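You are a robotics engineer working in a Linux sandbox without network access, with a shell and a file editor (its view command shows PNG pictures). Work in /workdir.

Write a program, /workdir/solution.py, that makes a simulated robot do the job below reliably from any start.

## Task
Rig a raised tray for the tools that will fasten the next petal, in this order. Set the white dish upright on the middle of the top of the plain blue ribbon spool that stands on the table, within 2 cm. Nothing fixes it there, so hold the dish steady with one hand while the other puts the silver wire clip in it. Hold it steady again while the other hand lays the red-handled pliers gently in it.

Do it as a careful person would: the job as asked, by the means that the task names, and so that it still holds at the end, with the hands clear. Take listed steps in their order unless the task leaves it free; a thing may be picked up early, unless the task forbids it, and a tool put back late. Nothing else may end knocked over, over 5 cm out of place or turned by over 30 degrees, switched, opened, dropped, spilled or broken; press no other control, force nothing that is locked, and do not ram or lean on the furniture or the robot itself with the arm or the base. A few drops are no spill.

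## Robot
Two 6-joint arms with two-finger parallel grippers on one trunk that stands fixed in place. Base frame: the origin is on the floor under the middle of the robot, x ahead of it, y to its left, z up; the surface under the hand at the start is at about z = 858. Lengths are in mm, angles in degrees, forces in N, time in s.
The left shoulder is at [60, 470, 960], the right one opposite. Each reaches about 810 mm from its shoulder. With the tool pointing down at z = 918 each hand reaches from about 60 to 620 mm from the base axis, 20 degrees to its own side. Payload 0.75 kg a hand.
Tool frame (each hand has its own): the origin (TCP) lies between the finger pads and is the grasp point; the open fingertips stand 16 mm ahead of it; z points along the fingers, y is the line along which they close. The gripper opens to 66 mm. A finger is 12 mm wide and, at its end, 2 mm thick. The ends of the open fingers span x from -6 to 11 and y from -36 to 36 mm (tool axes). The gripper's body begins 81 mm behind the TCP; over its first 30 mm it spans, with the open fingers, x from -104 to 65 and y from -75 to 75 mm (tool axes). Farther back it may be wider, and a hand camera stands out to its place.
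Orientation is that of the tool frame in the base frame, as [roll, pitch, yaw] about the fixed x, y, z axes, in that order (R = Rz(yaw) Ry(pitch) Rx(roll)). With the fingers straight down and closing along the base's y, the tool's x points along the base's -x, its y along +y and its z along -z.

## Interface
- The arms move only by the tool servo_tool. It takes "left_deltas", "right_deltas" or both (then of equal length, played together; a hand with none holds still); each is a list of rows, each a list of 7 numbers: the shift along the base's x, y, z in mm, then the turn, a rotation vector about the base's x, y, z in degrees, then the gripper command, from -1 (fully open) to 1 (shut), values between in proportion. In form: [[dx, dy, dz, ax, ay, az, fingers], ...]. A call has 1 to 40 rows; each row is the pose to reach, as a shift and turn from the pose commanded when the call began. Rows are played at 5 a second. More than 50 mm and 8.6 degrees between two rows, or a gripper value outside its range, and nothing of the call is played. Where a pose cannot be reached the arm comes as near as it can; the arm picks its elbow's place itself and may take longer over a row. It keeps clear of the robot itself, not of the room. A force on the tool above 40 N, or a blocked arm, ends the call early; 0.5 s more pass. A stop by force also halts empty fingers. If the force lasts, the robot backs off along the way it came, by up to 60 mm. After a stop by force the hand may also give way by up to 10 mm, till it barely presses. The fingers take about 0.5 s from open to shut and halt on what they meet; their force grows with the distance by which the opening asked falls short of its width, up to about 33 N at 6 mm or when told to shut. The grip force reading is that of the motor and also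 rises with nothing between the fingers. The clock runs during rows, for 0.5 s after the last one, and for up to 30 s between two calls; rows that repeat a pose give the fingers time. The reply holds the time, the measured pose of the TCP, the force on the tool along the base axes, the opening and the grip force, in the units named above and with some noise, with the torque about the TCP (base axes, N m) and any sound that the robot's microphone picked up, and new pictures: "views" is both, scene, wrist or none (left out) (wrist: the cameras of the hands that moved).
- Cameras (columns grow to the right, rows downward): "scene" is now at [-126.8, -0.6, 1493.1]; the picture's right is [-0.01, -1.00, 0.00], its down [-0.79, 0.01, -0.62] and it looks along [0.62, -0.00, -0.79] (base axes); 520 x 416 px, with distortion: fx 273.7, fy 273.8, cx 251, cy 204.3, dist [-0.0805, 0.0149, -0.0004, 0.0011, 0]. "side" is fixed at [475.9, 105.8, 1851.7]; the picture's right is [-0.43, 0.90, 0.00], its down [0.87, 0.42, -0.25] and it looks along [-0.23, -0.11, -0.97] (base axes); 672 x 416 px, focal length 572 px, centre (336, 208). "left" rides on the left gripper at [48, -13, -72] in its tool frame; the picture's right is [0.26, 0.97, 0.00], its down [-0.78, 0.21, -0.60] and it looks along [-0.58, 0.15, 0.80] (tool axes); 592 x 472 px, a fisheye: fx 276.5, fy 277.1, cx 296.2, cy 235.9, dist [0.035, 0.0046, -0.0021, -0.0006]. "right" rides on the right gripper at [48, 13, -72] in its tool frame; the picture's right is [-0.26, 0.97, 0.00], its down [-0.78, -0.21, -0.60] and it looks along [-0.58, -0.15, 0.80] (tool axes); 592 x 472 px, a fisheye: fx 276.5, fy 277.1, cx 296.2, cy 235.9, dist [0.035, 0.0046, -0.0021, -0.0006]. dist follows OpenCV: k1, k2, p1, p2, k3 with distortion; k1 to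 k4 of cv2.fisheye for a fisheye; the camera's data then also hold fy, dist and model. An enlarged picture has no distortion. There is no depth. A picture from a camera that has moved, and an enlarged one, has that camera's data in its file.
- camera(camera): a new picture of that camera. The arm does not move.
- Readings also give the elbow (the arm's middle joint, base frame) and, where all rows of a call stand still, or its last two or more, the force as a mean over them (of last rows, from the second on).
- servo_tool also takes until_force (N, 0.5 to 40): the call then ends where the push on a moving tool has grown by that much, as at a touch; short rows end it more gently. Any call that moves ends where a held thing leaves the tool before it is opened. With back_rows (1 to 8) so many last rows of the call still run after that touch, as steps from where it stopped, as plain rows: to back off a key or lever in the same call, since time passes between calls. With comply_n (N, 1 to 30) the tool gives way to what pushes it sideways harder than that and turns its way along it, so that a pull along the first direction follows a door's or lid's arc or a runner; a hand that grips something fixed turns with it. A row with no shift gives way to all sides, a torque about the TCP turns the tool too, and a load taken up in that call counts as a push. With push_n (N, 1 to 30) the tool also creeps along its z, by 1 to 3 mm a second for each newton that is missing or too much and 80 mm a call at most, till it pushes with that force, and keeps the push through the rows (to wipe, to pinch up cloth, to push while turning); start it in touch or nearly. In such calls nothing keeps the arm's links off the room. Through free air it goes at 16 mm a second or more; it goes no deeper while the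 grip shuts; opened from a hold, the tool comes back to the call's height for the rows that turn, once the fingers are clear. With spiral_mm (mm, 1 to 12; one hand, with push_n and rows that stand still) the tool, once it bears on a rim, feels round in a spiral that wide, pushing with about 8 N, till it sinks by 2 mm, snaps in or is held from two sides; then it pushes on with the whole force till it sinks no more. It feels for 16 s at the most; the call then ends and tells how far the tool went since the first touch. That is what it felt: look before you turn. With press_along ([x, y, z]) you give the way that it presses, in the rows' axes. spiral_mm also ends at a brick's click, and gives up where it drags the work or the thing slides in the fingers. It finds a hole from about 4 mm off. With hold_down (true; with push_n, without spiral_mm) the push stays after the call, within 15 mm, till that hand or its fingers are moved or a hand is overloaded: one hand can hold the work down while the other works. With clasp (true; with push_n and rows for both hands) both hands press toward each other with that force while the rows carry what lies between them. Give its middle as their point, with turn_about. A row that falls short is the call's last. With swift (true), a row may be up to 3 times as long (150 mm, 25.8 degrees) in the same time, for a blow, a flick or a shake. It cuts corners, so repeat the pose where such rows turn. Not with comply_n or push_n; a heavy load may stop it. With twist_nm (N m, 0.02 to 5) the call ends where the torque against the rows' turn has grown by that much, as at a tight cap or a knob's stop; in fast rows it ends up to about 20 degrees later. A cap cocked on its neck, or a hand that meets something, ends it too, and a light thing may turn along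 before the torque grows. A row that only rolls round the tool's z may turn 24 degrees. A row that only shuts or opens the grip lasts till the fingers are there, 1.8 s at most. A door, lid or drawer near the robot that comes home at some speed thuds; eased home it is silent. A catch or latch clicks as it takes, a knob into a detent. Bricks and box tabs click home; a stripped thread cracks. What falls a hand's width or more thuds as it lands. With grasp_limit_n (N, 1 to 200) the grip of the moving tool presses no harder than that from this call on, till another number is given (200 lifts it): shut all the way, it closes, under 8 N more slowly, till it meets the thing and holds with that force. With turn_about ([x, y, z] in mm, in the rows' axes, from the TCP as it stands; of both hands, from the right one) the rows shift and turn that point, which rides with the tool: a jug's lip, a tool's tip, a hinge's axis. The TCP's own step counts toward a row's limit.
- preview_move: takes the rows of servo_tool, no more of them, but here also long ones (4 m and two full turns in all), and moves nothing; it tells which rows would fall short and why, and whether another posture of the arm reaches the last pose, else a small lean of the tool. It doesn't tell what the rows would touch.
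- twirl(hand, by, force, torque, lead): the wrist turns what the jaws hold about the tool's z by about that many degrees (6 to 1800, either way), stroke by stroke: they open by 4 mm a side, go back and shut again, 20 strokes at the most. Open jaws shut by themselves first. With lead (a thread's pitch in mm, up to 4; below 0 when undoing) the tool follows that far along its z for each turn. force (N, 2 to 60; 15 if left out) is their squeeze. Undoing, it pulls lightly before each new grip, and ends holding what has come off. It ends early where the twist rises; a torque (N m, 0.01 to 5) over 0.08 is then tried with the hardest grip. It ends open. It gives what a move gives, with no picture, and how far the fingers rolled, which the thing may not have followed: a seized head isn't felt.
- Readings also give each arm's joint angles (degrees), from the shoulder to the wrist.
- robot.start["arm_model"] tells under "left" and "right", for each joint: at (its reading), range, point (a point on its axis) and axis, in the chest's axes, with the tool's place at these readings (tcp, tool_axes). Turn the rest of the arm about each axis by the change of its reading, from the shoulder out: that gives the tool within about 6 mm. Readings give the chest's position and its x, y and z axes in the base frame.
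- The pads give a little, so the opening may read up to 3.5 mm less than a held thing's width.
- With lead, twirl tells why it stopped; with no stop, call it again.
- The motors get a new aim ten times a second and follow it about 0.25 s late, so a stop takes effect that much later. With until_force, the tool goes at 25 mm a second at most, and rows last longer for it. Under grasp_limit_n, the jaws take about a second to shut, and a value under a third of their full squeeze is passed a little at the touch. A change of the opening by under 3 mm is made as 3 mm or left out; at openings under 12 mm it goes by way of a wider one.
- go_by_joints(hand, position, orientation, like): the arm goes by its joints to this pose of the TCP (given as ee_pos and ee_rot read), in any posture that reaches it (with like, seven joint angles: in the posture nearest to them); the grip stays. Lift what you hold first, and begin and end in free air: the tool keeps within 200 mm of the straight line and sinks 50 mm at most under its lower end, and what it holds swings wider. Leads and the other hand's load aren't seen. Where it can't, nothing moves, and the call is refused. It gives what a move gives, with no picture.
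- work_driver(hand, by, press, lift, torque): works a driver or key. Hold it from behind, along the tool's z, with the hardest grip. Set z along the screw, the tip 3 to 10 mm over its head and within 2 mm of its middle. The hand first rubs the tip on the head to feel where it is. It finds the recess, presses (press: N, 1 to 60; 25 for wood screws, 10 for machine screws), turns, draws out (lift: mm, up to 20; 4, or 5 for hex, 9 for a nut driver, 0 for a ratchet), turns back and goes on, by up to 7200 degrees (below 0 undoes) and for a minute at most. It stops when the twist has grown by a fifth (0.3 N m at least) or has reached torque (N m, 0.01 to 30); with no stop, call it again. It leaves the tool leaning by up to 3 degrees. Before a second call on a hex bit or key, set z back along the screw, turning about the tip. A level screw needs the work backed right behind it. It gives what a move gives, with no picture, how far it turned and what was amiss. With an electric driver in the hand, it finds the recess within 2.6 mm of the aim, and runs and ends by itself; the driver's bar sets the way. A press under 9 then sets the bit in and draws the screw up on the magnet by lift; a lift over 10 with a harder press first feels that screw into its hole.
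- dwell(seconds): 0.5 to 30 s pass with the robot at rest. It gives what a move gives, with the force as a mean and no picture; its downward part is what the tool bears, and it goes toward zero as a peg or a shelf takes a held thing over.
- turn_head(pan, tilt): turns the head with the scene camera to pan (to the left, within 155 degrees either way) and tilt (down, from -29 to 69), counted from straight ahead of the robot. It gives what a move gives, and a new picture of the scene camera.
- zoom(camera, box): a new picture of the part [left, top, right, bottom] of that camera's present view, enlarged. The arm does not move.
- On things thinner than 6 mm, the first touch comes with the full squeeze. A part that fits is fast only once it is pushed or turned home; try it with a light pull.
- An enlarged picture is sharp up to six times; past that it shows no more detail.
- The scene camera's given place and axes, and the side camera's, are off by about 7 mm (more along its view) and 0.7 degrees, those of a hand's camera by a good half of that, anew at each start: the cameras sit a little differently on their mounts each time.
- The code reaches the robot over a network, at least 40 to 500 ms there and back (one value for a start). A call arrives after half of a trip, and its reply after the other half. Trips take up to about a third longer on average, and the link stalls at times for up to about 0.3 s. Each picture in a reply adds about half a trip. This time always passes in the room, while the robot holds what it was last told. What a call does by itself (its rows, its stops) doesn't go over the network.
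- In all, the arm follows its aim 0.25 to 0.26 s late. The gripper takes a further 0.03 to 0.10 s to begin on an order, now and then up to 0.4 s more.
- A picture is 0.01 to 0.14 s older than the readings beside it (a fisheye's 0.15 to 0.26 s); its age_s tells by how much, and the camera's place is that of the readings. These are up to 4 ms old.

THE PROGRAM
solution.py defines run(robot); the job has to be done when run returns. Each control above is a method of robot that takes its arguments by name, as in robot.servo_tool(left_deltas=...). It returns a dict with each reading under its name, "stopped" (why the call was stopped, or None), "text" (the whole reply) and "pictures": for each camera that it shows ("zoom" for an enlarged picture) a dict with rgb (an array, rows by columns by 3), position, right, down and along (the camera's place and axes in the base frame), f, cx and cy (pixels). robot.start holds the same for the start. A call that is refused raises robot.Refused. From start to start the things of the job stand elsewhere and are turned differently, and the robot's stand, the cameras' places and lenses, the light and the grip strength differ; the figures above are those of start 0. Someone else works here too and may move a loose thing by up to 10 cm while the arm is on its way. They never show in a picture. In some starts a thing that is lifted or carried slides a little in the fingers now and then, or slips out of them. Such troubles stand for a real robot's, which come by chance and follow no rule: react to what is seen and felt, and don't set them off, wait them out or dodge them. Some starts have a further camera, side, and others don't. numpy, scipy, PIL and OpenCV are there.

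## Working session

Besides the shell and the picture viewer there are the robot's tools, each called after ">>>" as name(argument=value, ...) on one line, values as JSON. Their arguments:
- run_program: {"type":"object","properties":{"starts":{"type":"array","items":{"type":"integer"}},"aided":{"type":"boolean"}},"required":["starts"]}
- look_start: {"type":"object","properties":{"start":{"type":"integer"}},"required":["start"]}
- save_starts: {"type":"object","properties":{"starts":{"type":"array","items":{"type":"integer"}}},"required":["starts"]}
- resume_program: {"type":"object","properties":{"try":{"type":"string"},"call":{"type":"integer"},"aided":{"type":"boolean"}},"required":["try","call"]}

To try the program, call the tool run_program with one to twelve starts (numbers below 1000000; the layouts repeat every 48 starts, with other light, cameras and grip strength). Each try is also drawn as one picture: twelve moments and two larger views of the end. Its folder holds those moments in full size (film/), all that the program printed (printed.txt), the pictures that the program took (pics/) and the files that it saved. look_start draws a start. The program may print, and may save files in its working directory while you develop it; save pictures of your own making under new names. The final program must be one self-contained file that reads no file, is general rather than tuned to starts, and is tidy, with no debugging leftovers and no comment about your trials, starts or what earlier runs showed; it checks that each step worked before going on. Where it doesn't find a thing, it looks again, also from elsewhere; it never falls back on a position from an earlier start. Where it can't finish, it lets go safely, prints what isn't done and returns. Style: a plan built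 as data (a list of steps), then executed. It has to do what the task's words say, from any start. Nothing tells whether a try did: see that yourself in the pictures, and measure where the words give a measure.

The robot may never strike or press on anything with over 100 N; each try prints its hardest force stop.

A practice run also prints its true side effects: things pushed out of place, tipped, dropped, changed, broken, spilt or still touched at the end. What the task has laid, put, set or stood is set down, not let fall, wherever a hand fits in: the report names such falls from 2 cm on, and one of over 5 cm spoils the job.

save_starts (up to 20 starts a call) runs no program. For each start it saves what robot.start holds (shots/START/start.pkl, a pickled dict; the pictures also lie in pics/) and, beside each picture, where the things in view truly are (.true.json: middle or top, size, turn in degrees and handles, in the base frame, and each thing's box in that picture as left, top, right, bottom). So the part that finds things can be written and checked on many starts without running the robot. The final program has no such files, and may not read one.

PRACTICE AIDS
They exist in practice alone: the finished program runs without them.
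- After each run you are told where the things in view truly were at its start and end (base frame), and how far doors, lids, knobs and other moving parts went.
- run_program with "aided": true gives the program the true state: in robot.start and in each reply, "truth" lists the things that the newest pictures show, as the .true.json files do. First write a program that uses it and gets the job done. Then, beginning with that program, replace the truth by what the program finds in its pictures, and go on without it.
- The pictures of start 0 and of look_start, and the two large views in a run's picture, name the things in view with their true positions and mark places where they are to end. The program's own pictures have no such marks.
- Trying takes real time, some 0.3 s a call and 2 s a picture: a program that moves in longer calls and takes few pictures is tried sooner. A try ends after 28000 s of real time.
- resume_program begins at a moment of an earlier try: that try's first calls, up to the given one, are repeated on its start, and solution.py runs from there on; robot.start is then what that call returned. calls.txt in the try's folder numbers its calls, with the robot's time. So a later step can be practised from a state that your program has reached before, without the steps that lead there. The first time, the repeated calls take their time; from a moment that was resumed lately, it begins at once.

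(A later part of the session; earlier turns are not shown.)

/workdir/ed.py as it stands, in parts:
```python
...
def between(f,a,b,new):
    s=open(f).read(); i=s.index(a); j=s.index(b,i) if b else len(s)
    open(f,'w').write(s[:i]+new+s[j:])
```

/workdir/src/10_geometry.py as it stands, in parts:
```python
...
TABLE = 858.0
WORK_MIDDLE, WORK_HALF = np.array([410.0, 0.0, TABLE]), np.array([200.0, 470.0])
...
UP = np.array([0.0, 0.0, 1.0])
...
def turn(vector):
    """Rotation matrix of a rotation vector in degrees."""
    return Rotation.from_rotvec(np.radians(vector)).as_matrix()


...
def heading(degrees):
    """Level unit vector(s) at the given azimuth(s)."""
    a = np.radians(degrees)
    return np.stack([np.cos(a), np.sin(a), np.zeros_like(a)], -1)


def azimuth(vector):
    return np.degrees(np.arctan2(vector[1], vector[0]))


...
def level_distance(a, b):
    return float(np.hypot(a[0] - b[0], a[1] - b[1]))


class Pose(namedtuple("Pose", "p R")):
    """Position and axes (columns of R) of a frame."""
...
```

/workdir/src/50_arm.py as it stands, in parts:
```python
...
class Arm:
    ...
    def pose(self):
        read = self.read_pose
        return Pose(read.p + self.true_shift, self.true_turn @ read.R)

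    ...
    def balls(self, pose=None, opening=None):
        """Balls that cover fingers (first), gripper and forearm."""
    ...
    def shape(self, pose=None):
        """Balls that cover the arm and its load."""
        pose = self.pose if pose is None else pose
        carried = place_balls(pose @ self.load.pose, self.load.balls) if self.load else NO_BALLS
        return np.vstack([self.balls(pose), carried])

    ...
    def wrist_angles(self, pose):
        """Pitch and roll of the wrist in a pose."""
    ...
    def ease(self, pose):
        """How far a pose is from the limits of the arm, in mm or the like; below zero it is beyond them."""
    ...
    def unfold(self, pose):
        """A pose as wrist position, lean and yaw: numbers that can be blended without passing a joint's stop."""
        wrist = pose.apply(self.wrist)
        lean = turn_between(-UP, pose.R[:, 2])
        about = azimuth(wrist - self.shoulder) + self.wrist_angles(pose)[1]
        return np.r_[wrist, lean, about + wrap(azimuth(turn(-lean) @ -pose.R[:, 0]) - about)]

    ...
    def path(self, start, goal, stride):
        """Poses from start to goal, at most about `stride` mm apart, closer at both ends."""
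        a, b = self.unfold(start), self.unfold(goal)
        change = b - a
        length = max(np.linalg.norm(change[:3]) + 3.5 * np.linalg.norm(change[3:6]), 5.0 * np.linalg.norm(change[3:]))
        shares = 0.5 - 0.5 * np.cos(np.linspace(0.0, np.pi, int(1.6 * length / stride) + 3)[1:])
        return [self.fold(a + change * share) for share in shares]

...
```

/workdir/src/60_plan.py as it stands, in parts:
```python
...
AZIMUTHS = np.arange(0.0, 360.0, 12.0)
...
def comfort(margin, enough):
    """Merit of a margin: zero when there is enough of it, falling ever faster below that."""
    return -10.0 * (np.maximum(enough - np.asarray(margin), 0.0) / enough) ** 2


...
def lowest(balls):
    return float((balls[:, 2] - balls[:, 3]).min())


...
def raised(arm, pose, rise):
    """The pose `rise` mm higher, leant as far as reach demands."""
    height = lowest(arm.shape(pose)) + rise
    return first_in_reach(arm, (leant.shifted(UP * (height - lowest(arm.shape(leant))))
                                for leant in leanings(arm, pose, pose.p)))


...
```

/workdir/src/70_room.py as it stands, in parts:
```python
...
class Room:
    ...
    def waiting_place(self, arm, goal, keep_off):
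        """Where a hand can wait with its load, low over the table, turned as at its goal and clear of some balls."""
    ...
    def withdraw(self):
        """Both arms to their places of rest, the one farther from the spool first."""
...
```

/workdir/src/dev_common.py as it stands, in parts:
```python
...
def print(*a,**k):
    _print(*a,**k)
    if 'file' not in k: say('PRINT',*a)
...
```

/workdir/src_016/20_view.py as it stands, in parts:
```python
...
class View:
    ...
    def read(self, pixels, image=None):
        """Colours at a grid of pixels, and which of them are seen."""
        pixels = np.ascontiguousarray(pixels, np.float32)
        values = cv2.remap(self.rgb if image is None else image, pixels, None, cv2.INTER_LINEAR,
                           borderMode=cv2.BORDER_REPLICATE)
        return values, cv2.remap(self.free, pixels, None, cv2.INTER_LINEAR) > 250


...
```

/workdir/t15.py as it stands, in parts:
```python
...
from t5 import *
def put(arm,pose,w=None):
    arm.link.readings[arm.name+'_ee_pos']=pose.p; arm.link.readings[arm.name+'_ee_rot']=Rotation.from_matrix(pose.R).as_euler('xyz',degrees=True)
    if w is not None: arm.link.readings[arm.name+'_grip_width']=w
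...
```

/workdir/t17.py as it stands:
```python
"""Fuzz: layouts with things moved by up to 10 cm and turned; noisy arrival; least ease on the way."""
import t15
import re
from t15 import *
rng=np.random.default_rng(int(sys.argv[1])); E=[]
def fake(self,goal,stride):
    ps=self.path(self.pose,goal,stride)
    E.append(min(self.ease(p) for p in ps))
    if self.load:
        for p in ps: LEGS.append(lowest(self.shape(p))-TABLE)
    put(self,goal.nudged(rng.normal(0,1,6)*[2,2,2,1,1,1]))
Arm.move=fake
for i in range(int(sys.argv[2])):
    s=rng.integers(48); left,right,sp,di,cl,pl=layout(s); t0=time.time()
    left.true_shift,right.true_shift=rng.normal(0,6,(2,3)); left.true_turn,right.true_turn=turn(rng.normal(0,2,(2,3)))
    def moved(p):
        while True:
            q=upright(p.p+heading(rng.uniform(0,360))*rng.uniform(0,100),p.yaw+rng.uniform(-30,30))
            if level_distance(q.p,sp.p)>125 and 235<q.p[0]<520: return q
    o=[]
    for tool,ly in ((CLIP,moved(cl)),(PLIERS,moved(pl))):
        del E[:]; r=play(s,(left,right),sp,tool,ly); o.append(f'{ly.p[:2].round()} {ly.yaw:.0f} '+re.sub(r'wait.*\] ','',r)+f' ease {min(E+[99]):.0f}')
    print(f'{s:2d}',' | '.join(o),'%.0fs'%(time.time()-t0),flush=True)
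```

```bash
cd /workdir && cat > e7.py <<'EOF'
from ed import *
between('src/70_room.py','    def waiting_place(','    def withdraw(','''    def waiting_place(self, arm, goal, keep_off):
        """Where a hand can wait with its load, low over the table, with the wrist as at its goal and clear of some balls."""
        def merit(pose):
            margins = np.r_[self.margins(arm, pose, keep_off), min(map(arm.ease, arm.path(pose, goal, 90.0)))]
            way = level_distance(arm.pose.p, pose.p) + 1.5 * level_distance(pose.p, goal.p) + 4.0 * pose.p[2]
            turning = np.linalg.norm((arm.unfold(pose) - arm.unfold(goal))[3:])
            return comfort(margins, np.array([18.0, 32.0, 50.0, 20.0, 10.0])).sum() - way / 300.0 - (turning / 40.0) ** 2

        places = []
        for toward, distance, height in product(AZIMUTHS[::2], (120.0, 170.0, 230.0), (32.0, 130.0)):
            point = goal.p + heading(toward) * distance
            if np.all(np.abs(point - WORK_MIDDLE)[:2] < WORK_HALF - 40.0):
                swing = azimuth(point - arm.shoulder) - azimuth(goal.p - arm.shoulder)
                spot = Pose(point, turn(UP * swing) @ goal.R)
                places.append(raised(arm, spot, TABLE + height - lowest(arm.shape(spot))))
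        return max(places, key=merit)

''')
EOF
cat ed.py; python3 e7.py && ./build.sh && sed -n '/def waiting_place/,/def withdraw/p' src/70_room.py && (timeout 560 python3 t17.py 1 30 > p0.txt 2>&1 & timeout 560 python3 t17.py 3 30 > p1.txt 2>&1; wait) ; cat p0.txt p1.txt | cut -c1-200 | awk '/FAIL|NO PLAN|ease -|ease [0-5] |top (1[6-9]|2)[0-9]+/'; cat p0.txt p1.txt | wc -l
```

```text
def edit(f,pairs):
    s=open(f).read()
    for a,b in pairs:
        assert s.count(a)==1,(f,a,s.count(a))
        s=s.replace(a,b)
    open(f,'w').write(s)
def between(f,a,b,new):
    s=open(f).read(); i=s.index(a); j=s.index(b,i) if b else len(s)
    open(f,'w').write(s[:i]+new+s[j:])
1881 solution.py
    def waiting_place(self, arm, goal, keep_off):
        """Where a hand can wait with its load, low over the table, with the wrist as at its goal and clear of some balls."""
        def merit(pose):
            margins = np.r_[self.margins(arm, pose, keep_off), min(map(arm.ease, arm.path(pose, goal, 90.0)))]
            way = level_distance(arm.pose.p, pose.p) + 1.5 * level_distance(pose.p, goal.p) + 4.0 * pose.p[2]
            turning = np.linalg.norm((arm.unfold(pose) - arm.unfold(goal))[3:])
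            return comfort(margins, np.array([18.0, 32.0, 50.0, 20.0, 10.0])).sum() - way / 300.0 - (turning / 40.0) ** 2

        places = []
        for toward, distance, height in product(AZIMUTHS[::2], (120.0, 170.0, 230.0), (32.0, 130.0)):
            point = goal.p + heading(toward) * distance
            if np.all(np.abs(point - WORK_MIDDLE)[:2] < WORK_HALF - 40.0):
                swing = azimuth(point - arm.shoulder) - azimuth(goal.p - arm.shoulder)
                spot = Pose(point, turn(UP * swing) @ goal.R)
                places.append(raised(arm, spot, TABLE + height - lowest(arm.shape(spot))))
        return max(places, key=merit)

    def withdraw(self):
15 [313. 166.] -87  -4.0 l tw  39 top 32 top 130 ease -1 | [359. 222.] 172  -2.0 l tw  26 top 32 top 132 ease -1 9s
24 [442. 120.] 149  -3.9 l tw -17 top 55 top 145 ease 28 | [358. 261.] 77  -1.8 l tw -74 top 51 top 123 ease -3 7s
10 [289. 126.] 45  -3.4 l tw  -9 top 41 top 134 ease 9 | [371. 173.] 166  -1.6 l tw 127 top 43 top 132 ease 2 16s
38 [244.  85.] 105  -3.5 l tw -33 top 32 top 130 ease -33 | [393. 347.] 136  -2.2 l tw  50 top 45 top 130 ease 8 11s
 4 [294. -20.] 70  -3.4 r tw -22 top 43 top 132 ease 8 | [293. 223.] -151  -1.5 l tw 108 top 39 top 132 ease 5 11s
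45 [308.  65.] -161  -3.7 r tw  77 top 132 top 130 ease 9 | [450. 267.] -17  -6.8 l tw -99 top 45 top 130 ease 5 11s
 5 [286. 112.] 63  -3.6 l tw   9 top 37 top 132 ease 3 | [342. 280.] 65  -2.3 l tw 121 top 54 top 139 ease 11 13s
45 [393.  35.] -178  -3.7 r tw  94 top 170 top 134 ease 7 | [444. 243.] 19  -5.7 l tw-147 top 45 top 150 ease 1 9s
60
```

```bash
cd /workdir && grep -n "ease -33" p0.txt p1.txt; python3 - <<'EOF'
s=open('t17.py').read()
s=s.replace("    E.append(min(self.ease(p) for p in ps))\n","""    E.append(min(self.ease(p) for p in ps))
    if E[-1]<-8:
        import traceback; print('  LOW',E[-1],self.name,[f.name+':'+str(f.lineno) for f in traceback.extract_stack()[1:-1]],'from',self.unfold(self.pose).round(),self.wrist_angles(self.pose).round(),'to',self.unfold(goal).round(),self.wrist_angles(goal).round(),self.ease(self.pose),self.ease(goal))
""")
open('t17.py','w').write(s)
EOF
(timeout 400 python3 t17.py 1 30 > p0.txt 2>&1 & timeout 400 python3 t17.py 3 30 > p1.txt 2>&1; wait); grep -A1 LOW p0.txt p1.txt
```

```text
p1.txt:1:38 [244.  85.] 105  -3.5 l tw -33 top 32 top 130 ease -33 | [393. 347.] 136  -2.2 l tw  50 top 45 top 130 ease 8 11s
p1.txt:  LOW -32.72398442081334 left ['play:32', 'travel:200'] from [ 159.  172. 1077.  -22.  -16.    0.  118.] [ 29. 180.] to [ 290.  164. 1092.  -18.   11.    0.   58.] [62. 91.] -33.37552579047053 83.97627783587019
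p1.txt-38 [244.  85.] 105  -3.5 l tw -33 top 32 top 130 ease -33 | [393. 347.] 136  -2.2 l tw  50 top 45 top 130 ease 8 11s
```

```bash
cd /workdir && sed -i 's/^def put(arm,pose,w=None):/def put(arm,pose,w=None):\n    pose=arm.as_read(pose)/' t15.py && (timeout 500 python3 t17.py 4 30 > p0.txt 2>&1 & timeout 500 python3 t17.py 3 30 > p1.txt 2>&1; wait); cat p0.txt p1.txt | cut -c1-200 | awk '/LOW|FAIL|NO PLAN|ease -|ease [0-5] |top (1[6-9]|2)[0-9]+/'; cat p0.txt p1.txt | wc -l
```

```text
60
```

>>> run_program(starts=[37,19,20,24,25,26,27,28], aided=true)

```text
start 37: the program ran to its end; ended at 536 s after 191 calls; force stops 0; side effects: none; picture: runs/020_start37/film.png
truly, at the start (base frame, mm): sprinkle dish middle [380.0, -277.0, 875.0], turned -124.0 degrees; spare plain ribbon spool middle [339.0, -42.0, 892.0], turned 50.0 degrees; wire clip middle [260.0, 55.0, 863.0], turned -14.0 degrees; needle nose pliers middle [305.0, 241.0, 864.0], turned 145.0 degrees; wire clip jaw middle [261.0, 46.0, 863.0], turned to -0.0 degrees (shut 0.0, open 30.0); pliers handle middle [335.0, 269.0, 864.0], turned to -0.0 degrees (shut 0.0, open 17.0)
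truly, at the end (base frame, mm): sprinkle dish middle [346.0, -40.0, 943.0], turned -121.0 degrees; spare plain ribbon spool middle [339.0, -42.0, 892.0], turned 50.0 degrees; wire clip middle [350.0, -37.0, 938.0], turned -36.0 degrees; needle nose pliers middle [328.0, -27.0, 959.0], turned -7.0 degrees; pliers handle middle [316.0, -66.0, 964.0], turned to -0.0 degrees (shut 0.0, open 17.0); blue tub lid middle [600.0, 625.0, 916.0], turned -82.0 degrees; wire clip jaw middle [349.0, -46.0, 938.0], turned to -0.0 degrees (shut 0.0, open 30.0); right mouse button middle [644.0, 383.0, 884.0], slid to -0.0 (shut 0.0, open 1.0); left mouse button middle [647.0, 355.0, 884.0], slid to -0.0 (shut 0.0, open 1.0); snowflake sprinkles tub middle [600.0, 625.0, 888.0], turned -82.0 degrees; red hat mesh square middle [630.0, -594.0, 885.0], its own corners [[497.0, -555.0, 921.0], [501.0, -636.0, 936.0], [763.0, -628.0, 939.0], [759.0, -541.0, 922.0]], 54% lying open
truly, parts that move: wire clip jaw turns from 0 (shut) to 30 (open) degrees: -0 at the start, -0 to -0 on the way, -0 at the end; pliers handle turns from 0 (shut) to 17 (open) degrees: -0 at the start, -0 to -0 on the way, -0 at the end; right mouse button slides from 0 (shut) to 1 (open) mm: -0 at the start, -0 to -0 on the way, -0 at the end; scroll wheel turns from 0 (shut) to 360 (open) degrees: 0 at the start, 0 to 0 on the way, 0 at the end; left mouse button slides from 0 (shut) to 1 (open) mm: -0 at the start, -0 to -0 on the way, -0 at the end
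Trouble: the dish is not where it was.
Trouble: the left arm was stopped in row 8 (left hand): the held thing left the tool; the commanded pose is now the measured one.
Done: the dish stands on the spool with the clip and the pliers in it.

start 19: the program ran to its end; ended at 394 s after 157 calls; force stops 0; side effects: none; picture: runs/020_start19/film.png
truly, at the start (base frame, mm): sprinkle dish middle [311.0, -272.0, 875.0], turned 160.0 degrees; spare plain ribbon spool middle [374.0, 48.0, 892.0], turned -157.0 degrees; wire clip middle [239.0, 172.0, 863.0], turned 75.0 degrees; needle nose pliers middle [402.0, 196.0, 864.0], turned 11.0 degrees; wire clip jaw middle [248.0, 173.0, 863.0], turned to -0.0 degrees (shut 0.0, open 30.0); pliers handle middle [401.0, 155.0, 864.0], turned to -0.0 degrees (shut 0.0, open 17.0)
truly, at the end (base frame, mm): sprinkle dish middle [375.0, 56.0, 943.0], turned 163.0 degrees; spare plain ribbon spool middle [374.0, 48.0, 892.0], turned -157.0 degrees; wire clip middle [372.0, 59.0, 938.0], turned 66.0 degrees; needle nose pliers middle [368.0, 76.0, 958.0], turned -54.0 degrees; pliers handle middle [331.0, 58.0, 965.0], turned to -0.0 degrees (shut 0.0, open 17.0); wire clip jaw middle [381.0, 59.0, 938.0], turned to -0.0 degrees (shut 0.0, open 30.0); blue tub lid middle [600.0, 625.0, 916.0], turned -82.0 degrees; right mouse button middle [644.0, 383.0, 884.0], slid to -0.0 (shut 0.0, open 1.0); scroll wheel middle [641.0, 368.0, 881.0], turned to 0.0 degrees (shut 0.0, open 360.0); snowflake sprinkles tub middle [600.0, 625.0, 888.0], turned -82.0 degrees; left mouse button middle [647.0, 355.0, 884.0], slid to -0.0 (shut 0.0, open 1.0); red hat mesh square middle [630.0, -594.0, 885.0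], its own corners [[497.0, -555.0, 921.0], [501.0, -636.0, 936.0], [763.0, -628.0, 939.0], [759.0, -541.0, 922.0]], 54% lying open
truly, parts that move: wire clip jaw turns from 0 (shut) to 30 (open) degrees: -0 at the start, -0 to -0 on the way, -0 at the end; pliers handle turns from 0 (shut) to 17 (open) degrees: -0 at the start, -0 to -0 on the way, -0 at the end; right mouse button slides from 0 (shut) to 1 (open) mm: -0 at the start, -0 to -0 on the way, -0 at the end; scroll wheel turns from 0 (shut) to 360 (open) degrees: 0 at the start, 0 to 0 on the way, 0 at the end; left mouse button slides from 0 (shut) to 1 (open) mm: -0 at the start, -0 to -0 on the way, -0 at the end
Done: the dish stands on the spool with the clip and the pliers in it.

start 20: the program ran to its end; ended at 332 s after 153 calls; force stops 0; side effects: none; picture: runs/020_start20/film.png
truly, at the start (base frame, mm): sprinkle dish middle [293.0, -174.0, 875.0], turned -127.0 degrees; spare plain ribbon spool middle [425.0, 2.0, 892.0], turned -65.0 degrees; wire clip middle [354.0, 113.0, 863.0], turned 109.0 degrees; needle nose pliers middle [434.0, 233.0, 864.0], turned 72.0 degrees; wire clip jaw middle [360.0, 119.0, 863.0], turned to -0.0 degrees (shut 0.0, open 30.0); pliers handle middle [469.0, 212.0, 864.0], turned to -0.0 degrees (shut 0.0, open 17.0)
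truly, at the end (base frame, mm): sprinkle dish middle [415.0, 8.0, 943.0], turned -122.0 degrees; spare plain ribbon spool middle [425.0, 2.0, 892.0], turned -64.0 degrees; wire clip middle [410.0, 8.0, 938.0], turned 122.0 degrees; needle nose pliers middle [438.0, -3.0, 958.0], turned -179.0 degrees; blue tub lid middle [600.0, 625.0, 916.0], turned -82.0 degrees; right mouse button middle [644.0, 383.0, 884.0], slid to -0.0 (shut 0.0, open 1.0); scroll wheel middle [641.0, 368.0, 881.0], turned to 0.0 degrees (shut 0.0, open 360.0); snowflake sprinkles tub middle [600.0, 625.0, 888.0], turned -82.0 degrees; left mouse button middle [647.0, 355.0, 884.0], slid to -0.0 (shut 0.0, open 1.0); red hat mesh square middle [630.0, -594.0, 885.0], its own corners [[497.0, -555.0, 921.0], [501.0, -636.0, 936.0], [763.0, -628.0, 939.0], [759.0, -541.0, 922.0]], 54% lying open
truly, parts that move: wire clip jaw turns from 0 (shut) to 30 (open) degrees: -0 at the start, -0 to -0 on the way, -0 at the end; pliers handle turns from 0 (shut) to 17 (open) degrees: -0 at the start, -0 to -0 on the way, -0 at the end; right mouse button slides from 0 (shut) to 1 (open) mm: -0 at the start, -0 to -0 on the way, -0 at the end; left mouse button slides from 0 (shut) to 1 (open) mm: -0 at the start, -0 to -0 on the way, -0 at the end; scroll wheel turns from 0 (shut) to 360 (open) degrees: 0 at the start, 0 to 0 on the way, 0 at the end
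Done: the dish stands on the spool with the clip and the pliers in it.

start 24: the program ran to its end; ended at 350 s after 158 calls; force stops 0; side effects: none; picture: runs/020_start24/film.png
truly, at the start (base frame, mm): sprinkle dish middle [357.0, -247.0, 875.0], turned 12.0 degrees; spare plain ribbon spool middle [378.0, -9.0, 892.0], turned -26.0 degrees; wire clip middle [413.0, 119.0, 863.0], turned 127.0 degrees; needle nose pliers middle [353.0, 246.0, 864.0], turned 82.0 degrees; wire clip jaw middle [417.0, 127.0, 863.0], turned to -0.0 degrees (shut 0.0, open 30.0); pliers handle middle [392.0, 232.0, 864.0], turned to -0.0 degrees (shut 0.0, open 17.0)
truly, at the end (base frame, mm): sprinkle dish middle [381.0, -8.0, 943.0], turned 6.0 degrees; spare plain ribbon spool middle [378.0, -9.0, 892.0], turned -26.0 degrees; wire clip middle [377.0, -8.0, 938.0], turned 100.0 degrees; needle nose pliers middle [362.0, 1.0, 959.0], turned 0.0 degrees; pliers handle middle [354.0, -39.0, 964.0], turned to -0.0 degrees (shut 0.0, open 17.0)
truly, parts that move: wire clip jaw turns from 0 (shut) to 30 (open) degrees: -0 at the start, -0 to -0 on the way, -0 at the end; pliers handle turns from 0 (shut) to 17 (open) degrees: -0 at the start, -0 to -0 on the way, -0 at the end; left mouse button slides from 0 (shut) to 1 (open) mm: -0 at the start, -0 to -0 on the way, -0 at the end; scroll wheel turns from 0 (shut) to 360 (open) degrees: 0 at the start, 0 to 0 on the way, 0 at the end; right mouse button slides from 0 (shut) to 1 (open) mm: -0 at the start, -0 to -0 on the way, -0 at the end
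Done: the dish stands on the spool with the clip and the pliers in it.

start 25: the program ran to its end; ended at 339 s after 150 calls; force stops 0; side effects: none; picture: runs/020_start25/film.png
truly, at the start (base frame, mm): sprinkle dish middle [414.0, -211.0, 875.0], turned 20.0 degrees; spare plain ribbon spool middle [422.0, -20.0, 892.0], turned 7.0 degrees; wire clip middle [408.0, 87.0, 863.0], turned -39.0 degrees; needle nose pliers middle [335.0, 265.0, 864.0], turned -104.0 degrees; wire clip jaw middle [406.0, 78.0, 863.0], turned to -0.0 degrees (shut 0.0, open 30.0); pliers handle middle [298.0, 283.0, 864.0], turned to -0.0 degrees (shut 0.0, open 17.0)
truly, at the end (base frame, mm): sprinkle dish middle [418.0, -18.0, 943.0], turned 21.0 degrees; spare plain ribbon spool middle [422.0, -20.0, 892.0], turned 7.0 degrees; wire clip middle [420.0, -18.0, 938.0], turned -48.0 degrees; needle nose pliers middle [415.0, 2.0, 959.0], turned -60.0 degrees; blue tub lid middle [600.0, 625.0, 916.0], turned -82.0 degrees; scroll wheel middle [641.0, 368.0, 881.0], turned to 0.0 degrees (shut 0.0, open 360.0); right mouse button middle [644.0, 383.0, 884.0], slid to -0.0 (shut 0.0, open 1.0); left mouse button middle [647.0, 355.0, 884.0], slid to -0.0 (shut 0.0, open 1.0); red hat mesh square middle [630.0, -594.0, 885.0], its own corners [[497.0, -555.0, 921.0], [501.0, -636.0, 936.0], [763.0, -628.0, 939.0], [759.0, -541.0, 922.0]], 54% lying open; snowflake sprinkles tub middle [600.0, 625.0, 888.0], turned -82.0 degrees
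truly, parts that move: wire clip jaw turns from 0 (shut) to 30 (open) degrees: -0 at the start, -0 to 3 on the way, -0 at the end; pliers handle turns from 0 (shut) to 17 (open) degrees: -0 at the start, -0 to 2.1 on the way, -0 at the end; right mouse button slides from 0 (shut) to 1 (open) mm: -0 at the start, -0 to -0 on the way, -0 at the end; left mouse button slides from 0 (shut) to 1 (open) mm: -0 at the start, -0 to -0 on the way, -0 at the end; scroll wheel turns from 0 (shut) to 360 (open) degrees: 0 at the start, 0 to 0 on the way, 0 at the end
Done: the dish stands on the spool with the clip and the pliers in it.

start 26: the program ran to its end; ended at 412 s after 161 calls; force stops 0; side effects: none; picture: runs/020_start26/film.png
truly, at the start (base frame, mm): sprinkle dish middle [309.0, -214.0, 875.0], turned 101.0 degrees; spare plain ribbon spool middle [419.0, -49.0, 892.0], turned 44.0 degrees; wire clip middle [281.0, 45.0, 863.0], turned 140.0 degrees; needle nose pliers middle [342.0, 254.0, 864.0], turned -112.0 degrees; wire clip jaw middle [283.0, 54.0, 863.0], turned to -0.0 degrees (shut 0.0, open 30.0); pliers handle middle [308.0, 277.0, 864.0], turned to -0.0 degrees (shut 0.0, open 17.0); left mouse button middle [647.0, 355.0, 884.0], slid to -0.0 (shut 0.0, open 1.0)
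truly, at the end (base frame, mm): sprinkle dish middle [419.0, -45.0, 943.0], turned 86.0 degrees; spare plain ribbon spool middle [419.0, -49.0, 892.0], turned 44.0 degrees; wire clip middle [416.0, -48.0, 938.0], turned 143.0 degrees; needle nose pliers middle [445.0, -47.0, 958.0], turned -152.0 degrees; blue tub lid middle [600.0, 625.0, 916.0], turned -82.0 degrees; right mouse button middle [644.0, 383.0, 884.0], slid to -0.0 (shut 0.0, open 1.0); snowflake sprinkles tub middle [600.0, 625.0, 888.0], turned -82.0 degrees; left mouse button middle [647.0, 355.0, 884.0], slid to -0.0 (shut 0.0, open 1.0); wire clip jaw middle [418.0, -39.0, 938.0], turned to -0.0 degrees (shut 0.0, open 30.0)
truly, parts that move: wire clip jaw turns from 0 (shut) to 30 (open) degrees: -0 at the start, -0 to -0 on the way, -0 at the end; pliers handle turns from 0 (shut) to 17 (open) degrees: -0 at the start, -0 to -0 on the way, -0 at the end; left mouse button slides from 0 (shut) to 1 (open) mm: -0 at the start, -0 to -0 on the way, -0 at the end; right mouse button slides from 0 (shut) to 1 (open) mm: -0 at the start, -0 to -0 on the way, -0 at the end; scroll wheel turns from 0 (shut) to 360 (open) degrees: 0 at the start, 0 to 0 on the way, 0 at the end
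Trouble: the dish is not where it was.
Done: the dish stands on the spool with the clip and the pliers in it.

start 27: the program ran to its end; ended at 411 s after 153 calls; force stops 0; side effects: none; picture: runs/020_start27/film.png
truly, at the start (base frame, mm): sprinkle dish middle [400.0, -322.0, 875.0], turned -149.0 degrees; spare plain ribbon spool middle [333.0, -67.0, 892.0], turned 76.0 degrees; wire clip middle [295.0, 163.0, 863.0], turned 147.0 degrees; needle nose pliers middle [428.0, 222.0, 864.0], turned -92.0 degrees; wire clip jaw middle [296.0, 172.0, 863.0], turned to -0.0 degrees (shut 0.0, open 30.0); pliers handle middle [388.0, 233.0, 864.0], turned to -0.0 degrees (shut 0.0, open 17.0)
truly, at the end (base frame, mm): sprinkle dish middle [337.0, -65.0, 943.0], turned -151.0 degrees; spare plain ribbon spool middle [333.0, -67.0, 892.0], turned 76.0 degrees; wire clip middle [333.0, -64.0, 938.0], turned 131.0 degrees; needle nose pliers middle [331.0, -45.0, 959.0], turned -47.0 degrees; pliers handle middle [296.0, -67.0, 964.0], turned to -0.0 degrees (shut 0.0, open 17.0); wire clip jaw middle [337.0, -56.0, 938.0], turned to -0.0 degrees (shut 0.0, open 30.0); blue tub lid middle [600.0, 575.0, 916.0], turned -82.0 degrees; snowflake sprinkles tub middle [600.0, 575.0, 888.0], turned -82.0 degrees; red jar lid middle [565.0, 695.0, 915.0], turned -90.0 degrees; right mouse button middle [644.0, 333.0, 884.0], slid to -0.0 (shut 0.0, open 1.0)
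truly, parts that move: wire clip jaw turns from 0 (shut) to 30 (open) degrees: -0 at the start, -0 to 8.2 on the way, -0 at the end; pliers handle turns from 0 (shut) to 17 (open) degrees: -0 at the start, -0 to -0 on the way, -0 at the end; right mouse button slides from 0 (shut) to 1 (open) mm: -0 at the start, -0 to -0 on the way, -0 at the end; left mouse button slides from 0 (shut) to 1 (open) mm: -0 at the start, -0 to -0 on the way, -0 at the end; scroll wheel turns from 0 (shut) to 360 (open) degrees: 0 at the start, 0 to 0 on the way, 0 at the end
Done: the dish stands on the spool with the clip and the pliers in it.

start 28: the program ran to its end; ended at 431 s after 160 calls; force stops 0; side effects: none; picture: runs/020_start28/film.png
truly, at the start (base frame, mm): sprinkle dish middle [321.0, -250.0, 875.0], turned 26.0 degrees; spare plain ribbon spool middle [333.0, 26.0, 892.0], turned -90.0 degrees; wire clip middle [340.0, 138.0, 863.0], turned -50.0 degrees; needle nose pliers middle [464.0, 296.0, 865.0], turned 90.0 degrees; wire clip jaw middle [336.0, 130.0, 863.0], turned to -0.0 degrees (shut 0.0, open 30.0); pliers handle middle [504.0, 287.0, 866.0], turned to -0.0 degrees (shut 0.0, open 17.0)
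truly, at the end (base frame, mm): sprinkle dish middle [342.0, 29.0, 943.0], turned 26.0 degrees; spare plain ribbon spool middle [333.0, 26.0, 892.0], turned -90.0 degrees; wire clip middle [345.0, 33.0, 938.0], turned -125.0 degrees; needle nose pliers middle [353.0, 50.0, 958.0], turned -91.0 degrees; pliers handle middle [313.0, 58.0, 964.0], turned to -0.0 degrees (shut 0.0, open 17.0); wire clip jaw middle [337.0, 34.0, 938.0], turned to -0.0 degrees (shut 0.0, open 30.0); right mouse button middle [644.0, 433.0, 884.0], slid to -0.0 (shut 0.0, open 1.0); red hat mesh square middle [630.0, -544.0, 885.0], its own corners [[497.0, -505.0, 921.0], [501.0, -586.0, 936.0], [763.0, -578.0, 939.0], [759.0, -491.0, 922.0]], 54% lying open; left mouse button middle [647.0, 405.0, 884.0], slid to -0.0 (shut 0.0, open 1.0)
truly, parts that move: wire clip jaw turns from 0 (shut) to 30 (open) degrees: -0 at the start, -0 to -0 on the way, -0 at the end; pliers handle turns from 0 (shut) to 17 (open) degrees: -0 at the start, -0 to -0 on the way, -0 at the end; right mouse button slides from 0 (shut) to 1 (open) mm: -0 at the start, -0 to -0 on the way, -0 at the end; left mouse button slides from 0 (shut) to 1 (open) mm: -0 at the start, -0 to -0 on the way, -0 at the end; scroll wheel turns from 0 (shut) to 360 (open) degrees: 0 at the start, 0 to 0 on the way, 0 at the end
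Done: the dish stands on the spool with the clip and the pliers in it.
```

```bash
cd /workdir && python3 rep.py 020 | cut -c1-260; awk '/> hold_dish/{h=1} h' runs/020_start37/dev.txt | grep -B12 -A2 STOPPED | grep -v "outline\|match" | cut -c1-170
```

```text
020_start19 391 s [6: off 326.7 true 326] take_dish w3.9 [51: off 2.6 true 3] take_tool clip w9.5 w3.9 [103: off 6.1 true 7] take_tool pliers w13.4 w3.9 [155: off 8.0 true 8] 
   157 PRINT Done: the dish stands on the spool with the clip and the pliers in it.
020_start20 331 s [6: off 220.9 true 220] take_dish w2.5 [49: off 2.7 true 2] take_tool clip w9.8 w3.8 [98: off 8.2 true 8] take_tool pliers w16.0 w2.0 [151: off 12.3 true 12] 
   153 PRINT Done: the dish stands on the spool with the clip and the pliers in it.
020_start24 349 s [6: off 238.7 true 239] take_dish w2.8 [51: off 1.1 true 2] take_tool clip w9.6 w2.4 [98: off 0.7 true 2] take_tool pliers w12.0 w2.4 [156: off 1.9 true 3] 
   158 PRINT Done: the dish stands on the spool with the clip and the pliers in it.
020_start25 337 s [6: off 190.7 true 191] take_dish w2.0 [49: off 3.4 true 2] take_tool clip w9.2 w3.1 [99: off 4.2 true 3] take_tool pliers w12.6 w3.1 [148: off 5.7 true 4] 
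   150 PRINT Done: the dish stands on the spool with the clip and the pliers in it.
020_start26 408 s [6: off 199.3 true 198] take_dish follow_dish:None@23 
   23 PRINT Trouble: the dish is not where it was.
   follow_dish:None@29 [30: off 122.9 true 122] take_dish w3.6 [58: off 4.3 true 4] take_tool clip w10.6 w3.8 [108: off 5.3 true 5] take_tool pliers w16.1 w3.4 [159: off 4.5 true 4] 
   161 PRINT Done: the dish stands on the spool with the clip and the pliers in it.
020_start27 406 s [6: off 262.3 true 264] take_dish w3.5 [49: off 1.9 true 2] take_tool clip w9.0 w3.2 [100: off 1.8 true 1] take_tool pliers w13.9 w3.2 [151: off 3.5 true 4] 
   153 PRINT Done: the dish stands on the spool with the clip and the pliers in it.
020_start28 427 s [6: off 275.8 true 276] take_dish w2.4 [51: off 3.3 true 4] take_tool clip w9.6 w3.9 [104: off 5.5 true 6] take_tool pliers w11.7 w2.7 [158: off 7.5 true 9] 
   160 PRINT Done: the dish stands on the spool with the clip and the pliers in it.
020_start37 532 s [6: off 237.2 true 239] take_dish follow_dish:None@23 
   23 PRINT Trouble: the dish is not where it was.
   [29: off 296.9 true 298] take_dish w2.3 [58: off 2.9 true 4] take_tool clip w9.0 w3.2 [110: off 4.6 true 6] take_tool pliers w15.9 
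   126 STOPPED stopped in row 8 (left hand): the held thing left the tool; the commanded pose is now the measured one
   
   126 PRINT Trouble: the left arm was stopped in row 8 (left hand): the held thing left the tool; the commanded pose
   [133: off 4.7 true 6] take_tool pliers w12.2 w2.6 [189: off 5.9 true 7] 
   191 PRINT Done: the dish stands on the spool with the clip and the pliers in it.
119   331     fit_pliers = (<[285.2 269.9 865.3] y154 t0.0>, 0.95) 
119   331     sight <[285.2 269.9 864.5] y154 t0.0> shift [-4.8  7.1 -4.6] miss [ -0.4   0.6 -27.    0.3   0.3   0.1] True
120   335     move left by 16/0 to [332.7 271.5 883.4] err [-0.5 -0.3 -0.3] 0.4 ease 76 slack 171 w 33.9
123   342     feel left lim 28.0 drift [0.  0.2] 0.0/6 5.7/6 12.9/7 13.0/8
123   342     -> True
124   342     look left <[332.1 271.4 872.4] y-174 t151.7> w 33.9
124   342     fit_pliers = (<[284.9 270.4 866.8] y154 t0.0>, 0.95) 
124   342     sight <[284.9 270.4 864.5] y154 t0.0> shift [-4.8  7.1 -4.6] miss [ 0.1 -0.6  2.3 -0.1  0.3  0.1] True
125   348       TRUE pliers (304.0, 235.0, 864.0) 142.0 0
125   348     shut left 15.9 moved [ 0.  -3.4 -0.2] force [1.3, -1.2, 5.3]
126   351 STOPPED stopped in row 8 (left hand): the held thing left the tool; the commanded pose is now the measured one [[1.1, -0.8, 0.7], [2.9, 1.7, 2.1]]
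126   351       TRUE pliers (307.0, 232.0, 864.0) 142.0 0
126   351 PRINT Trouble: the left arm was stopped in row 8 (left hand): the held thing left the tool; the commanded pose is now the measured one.
```

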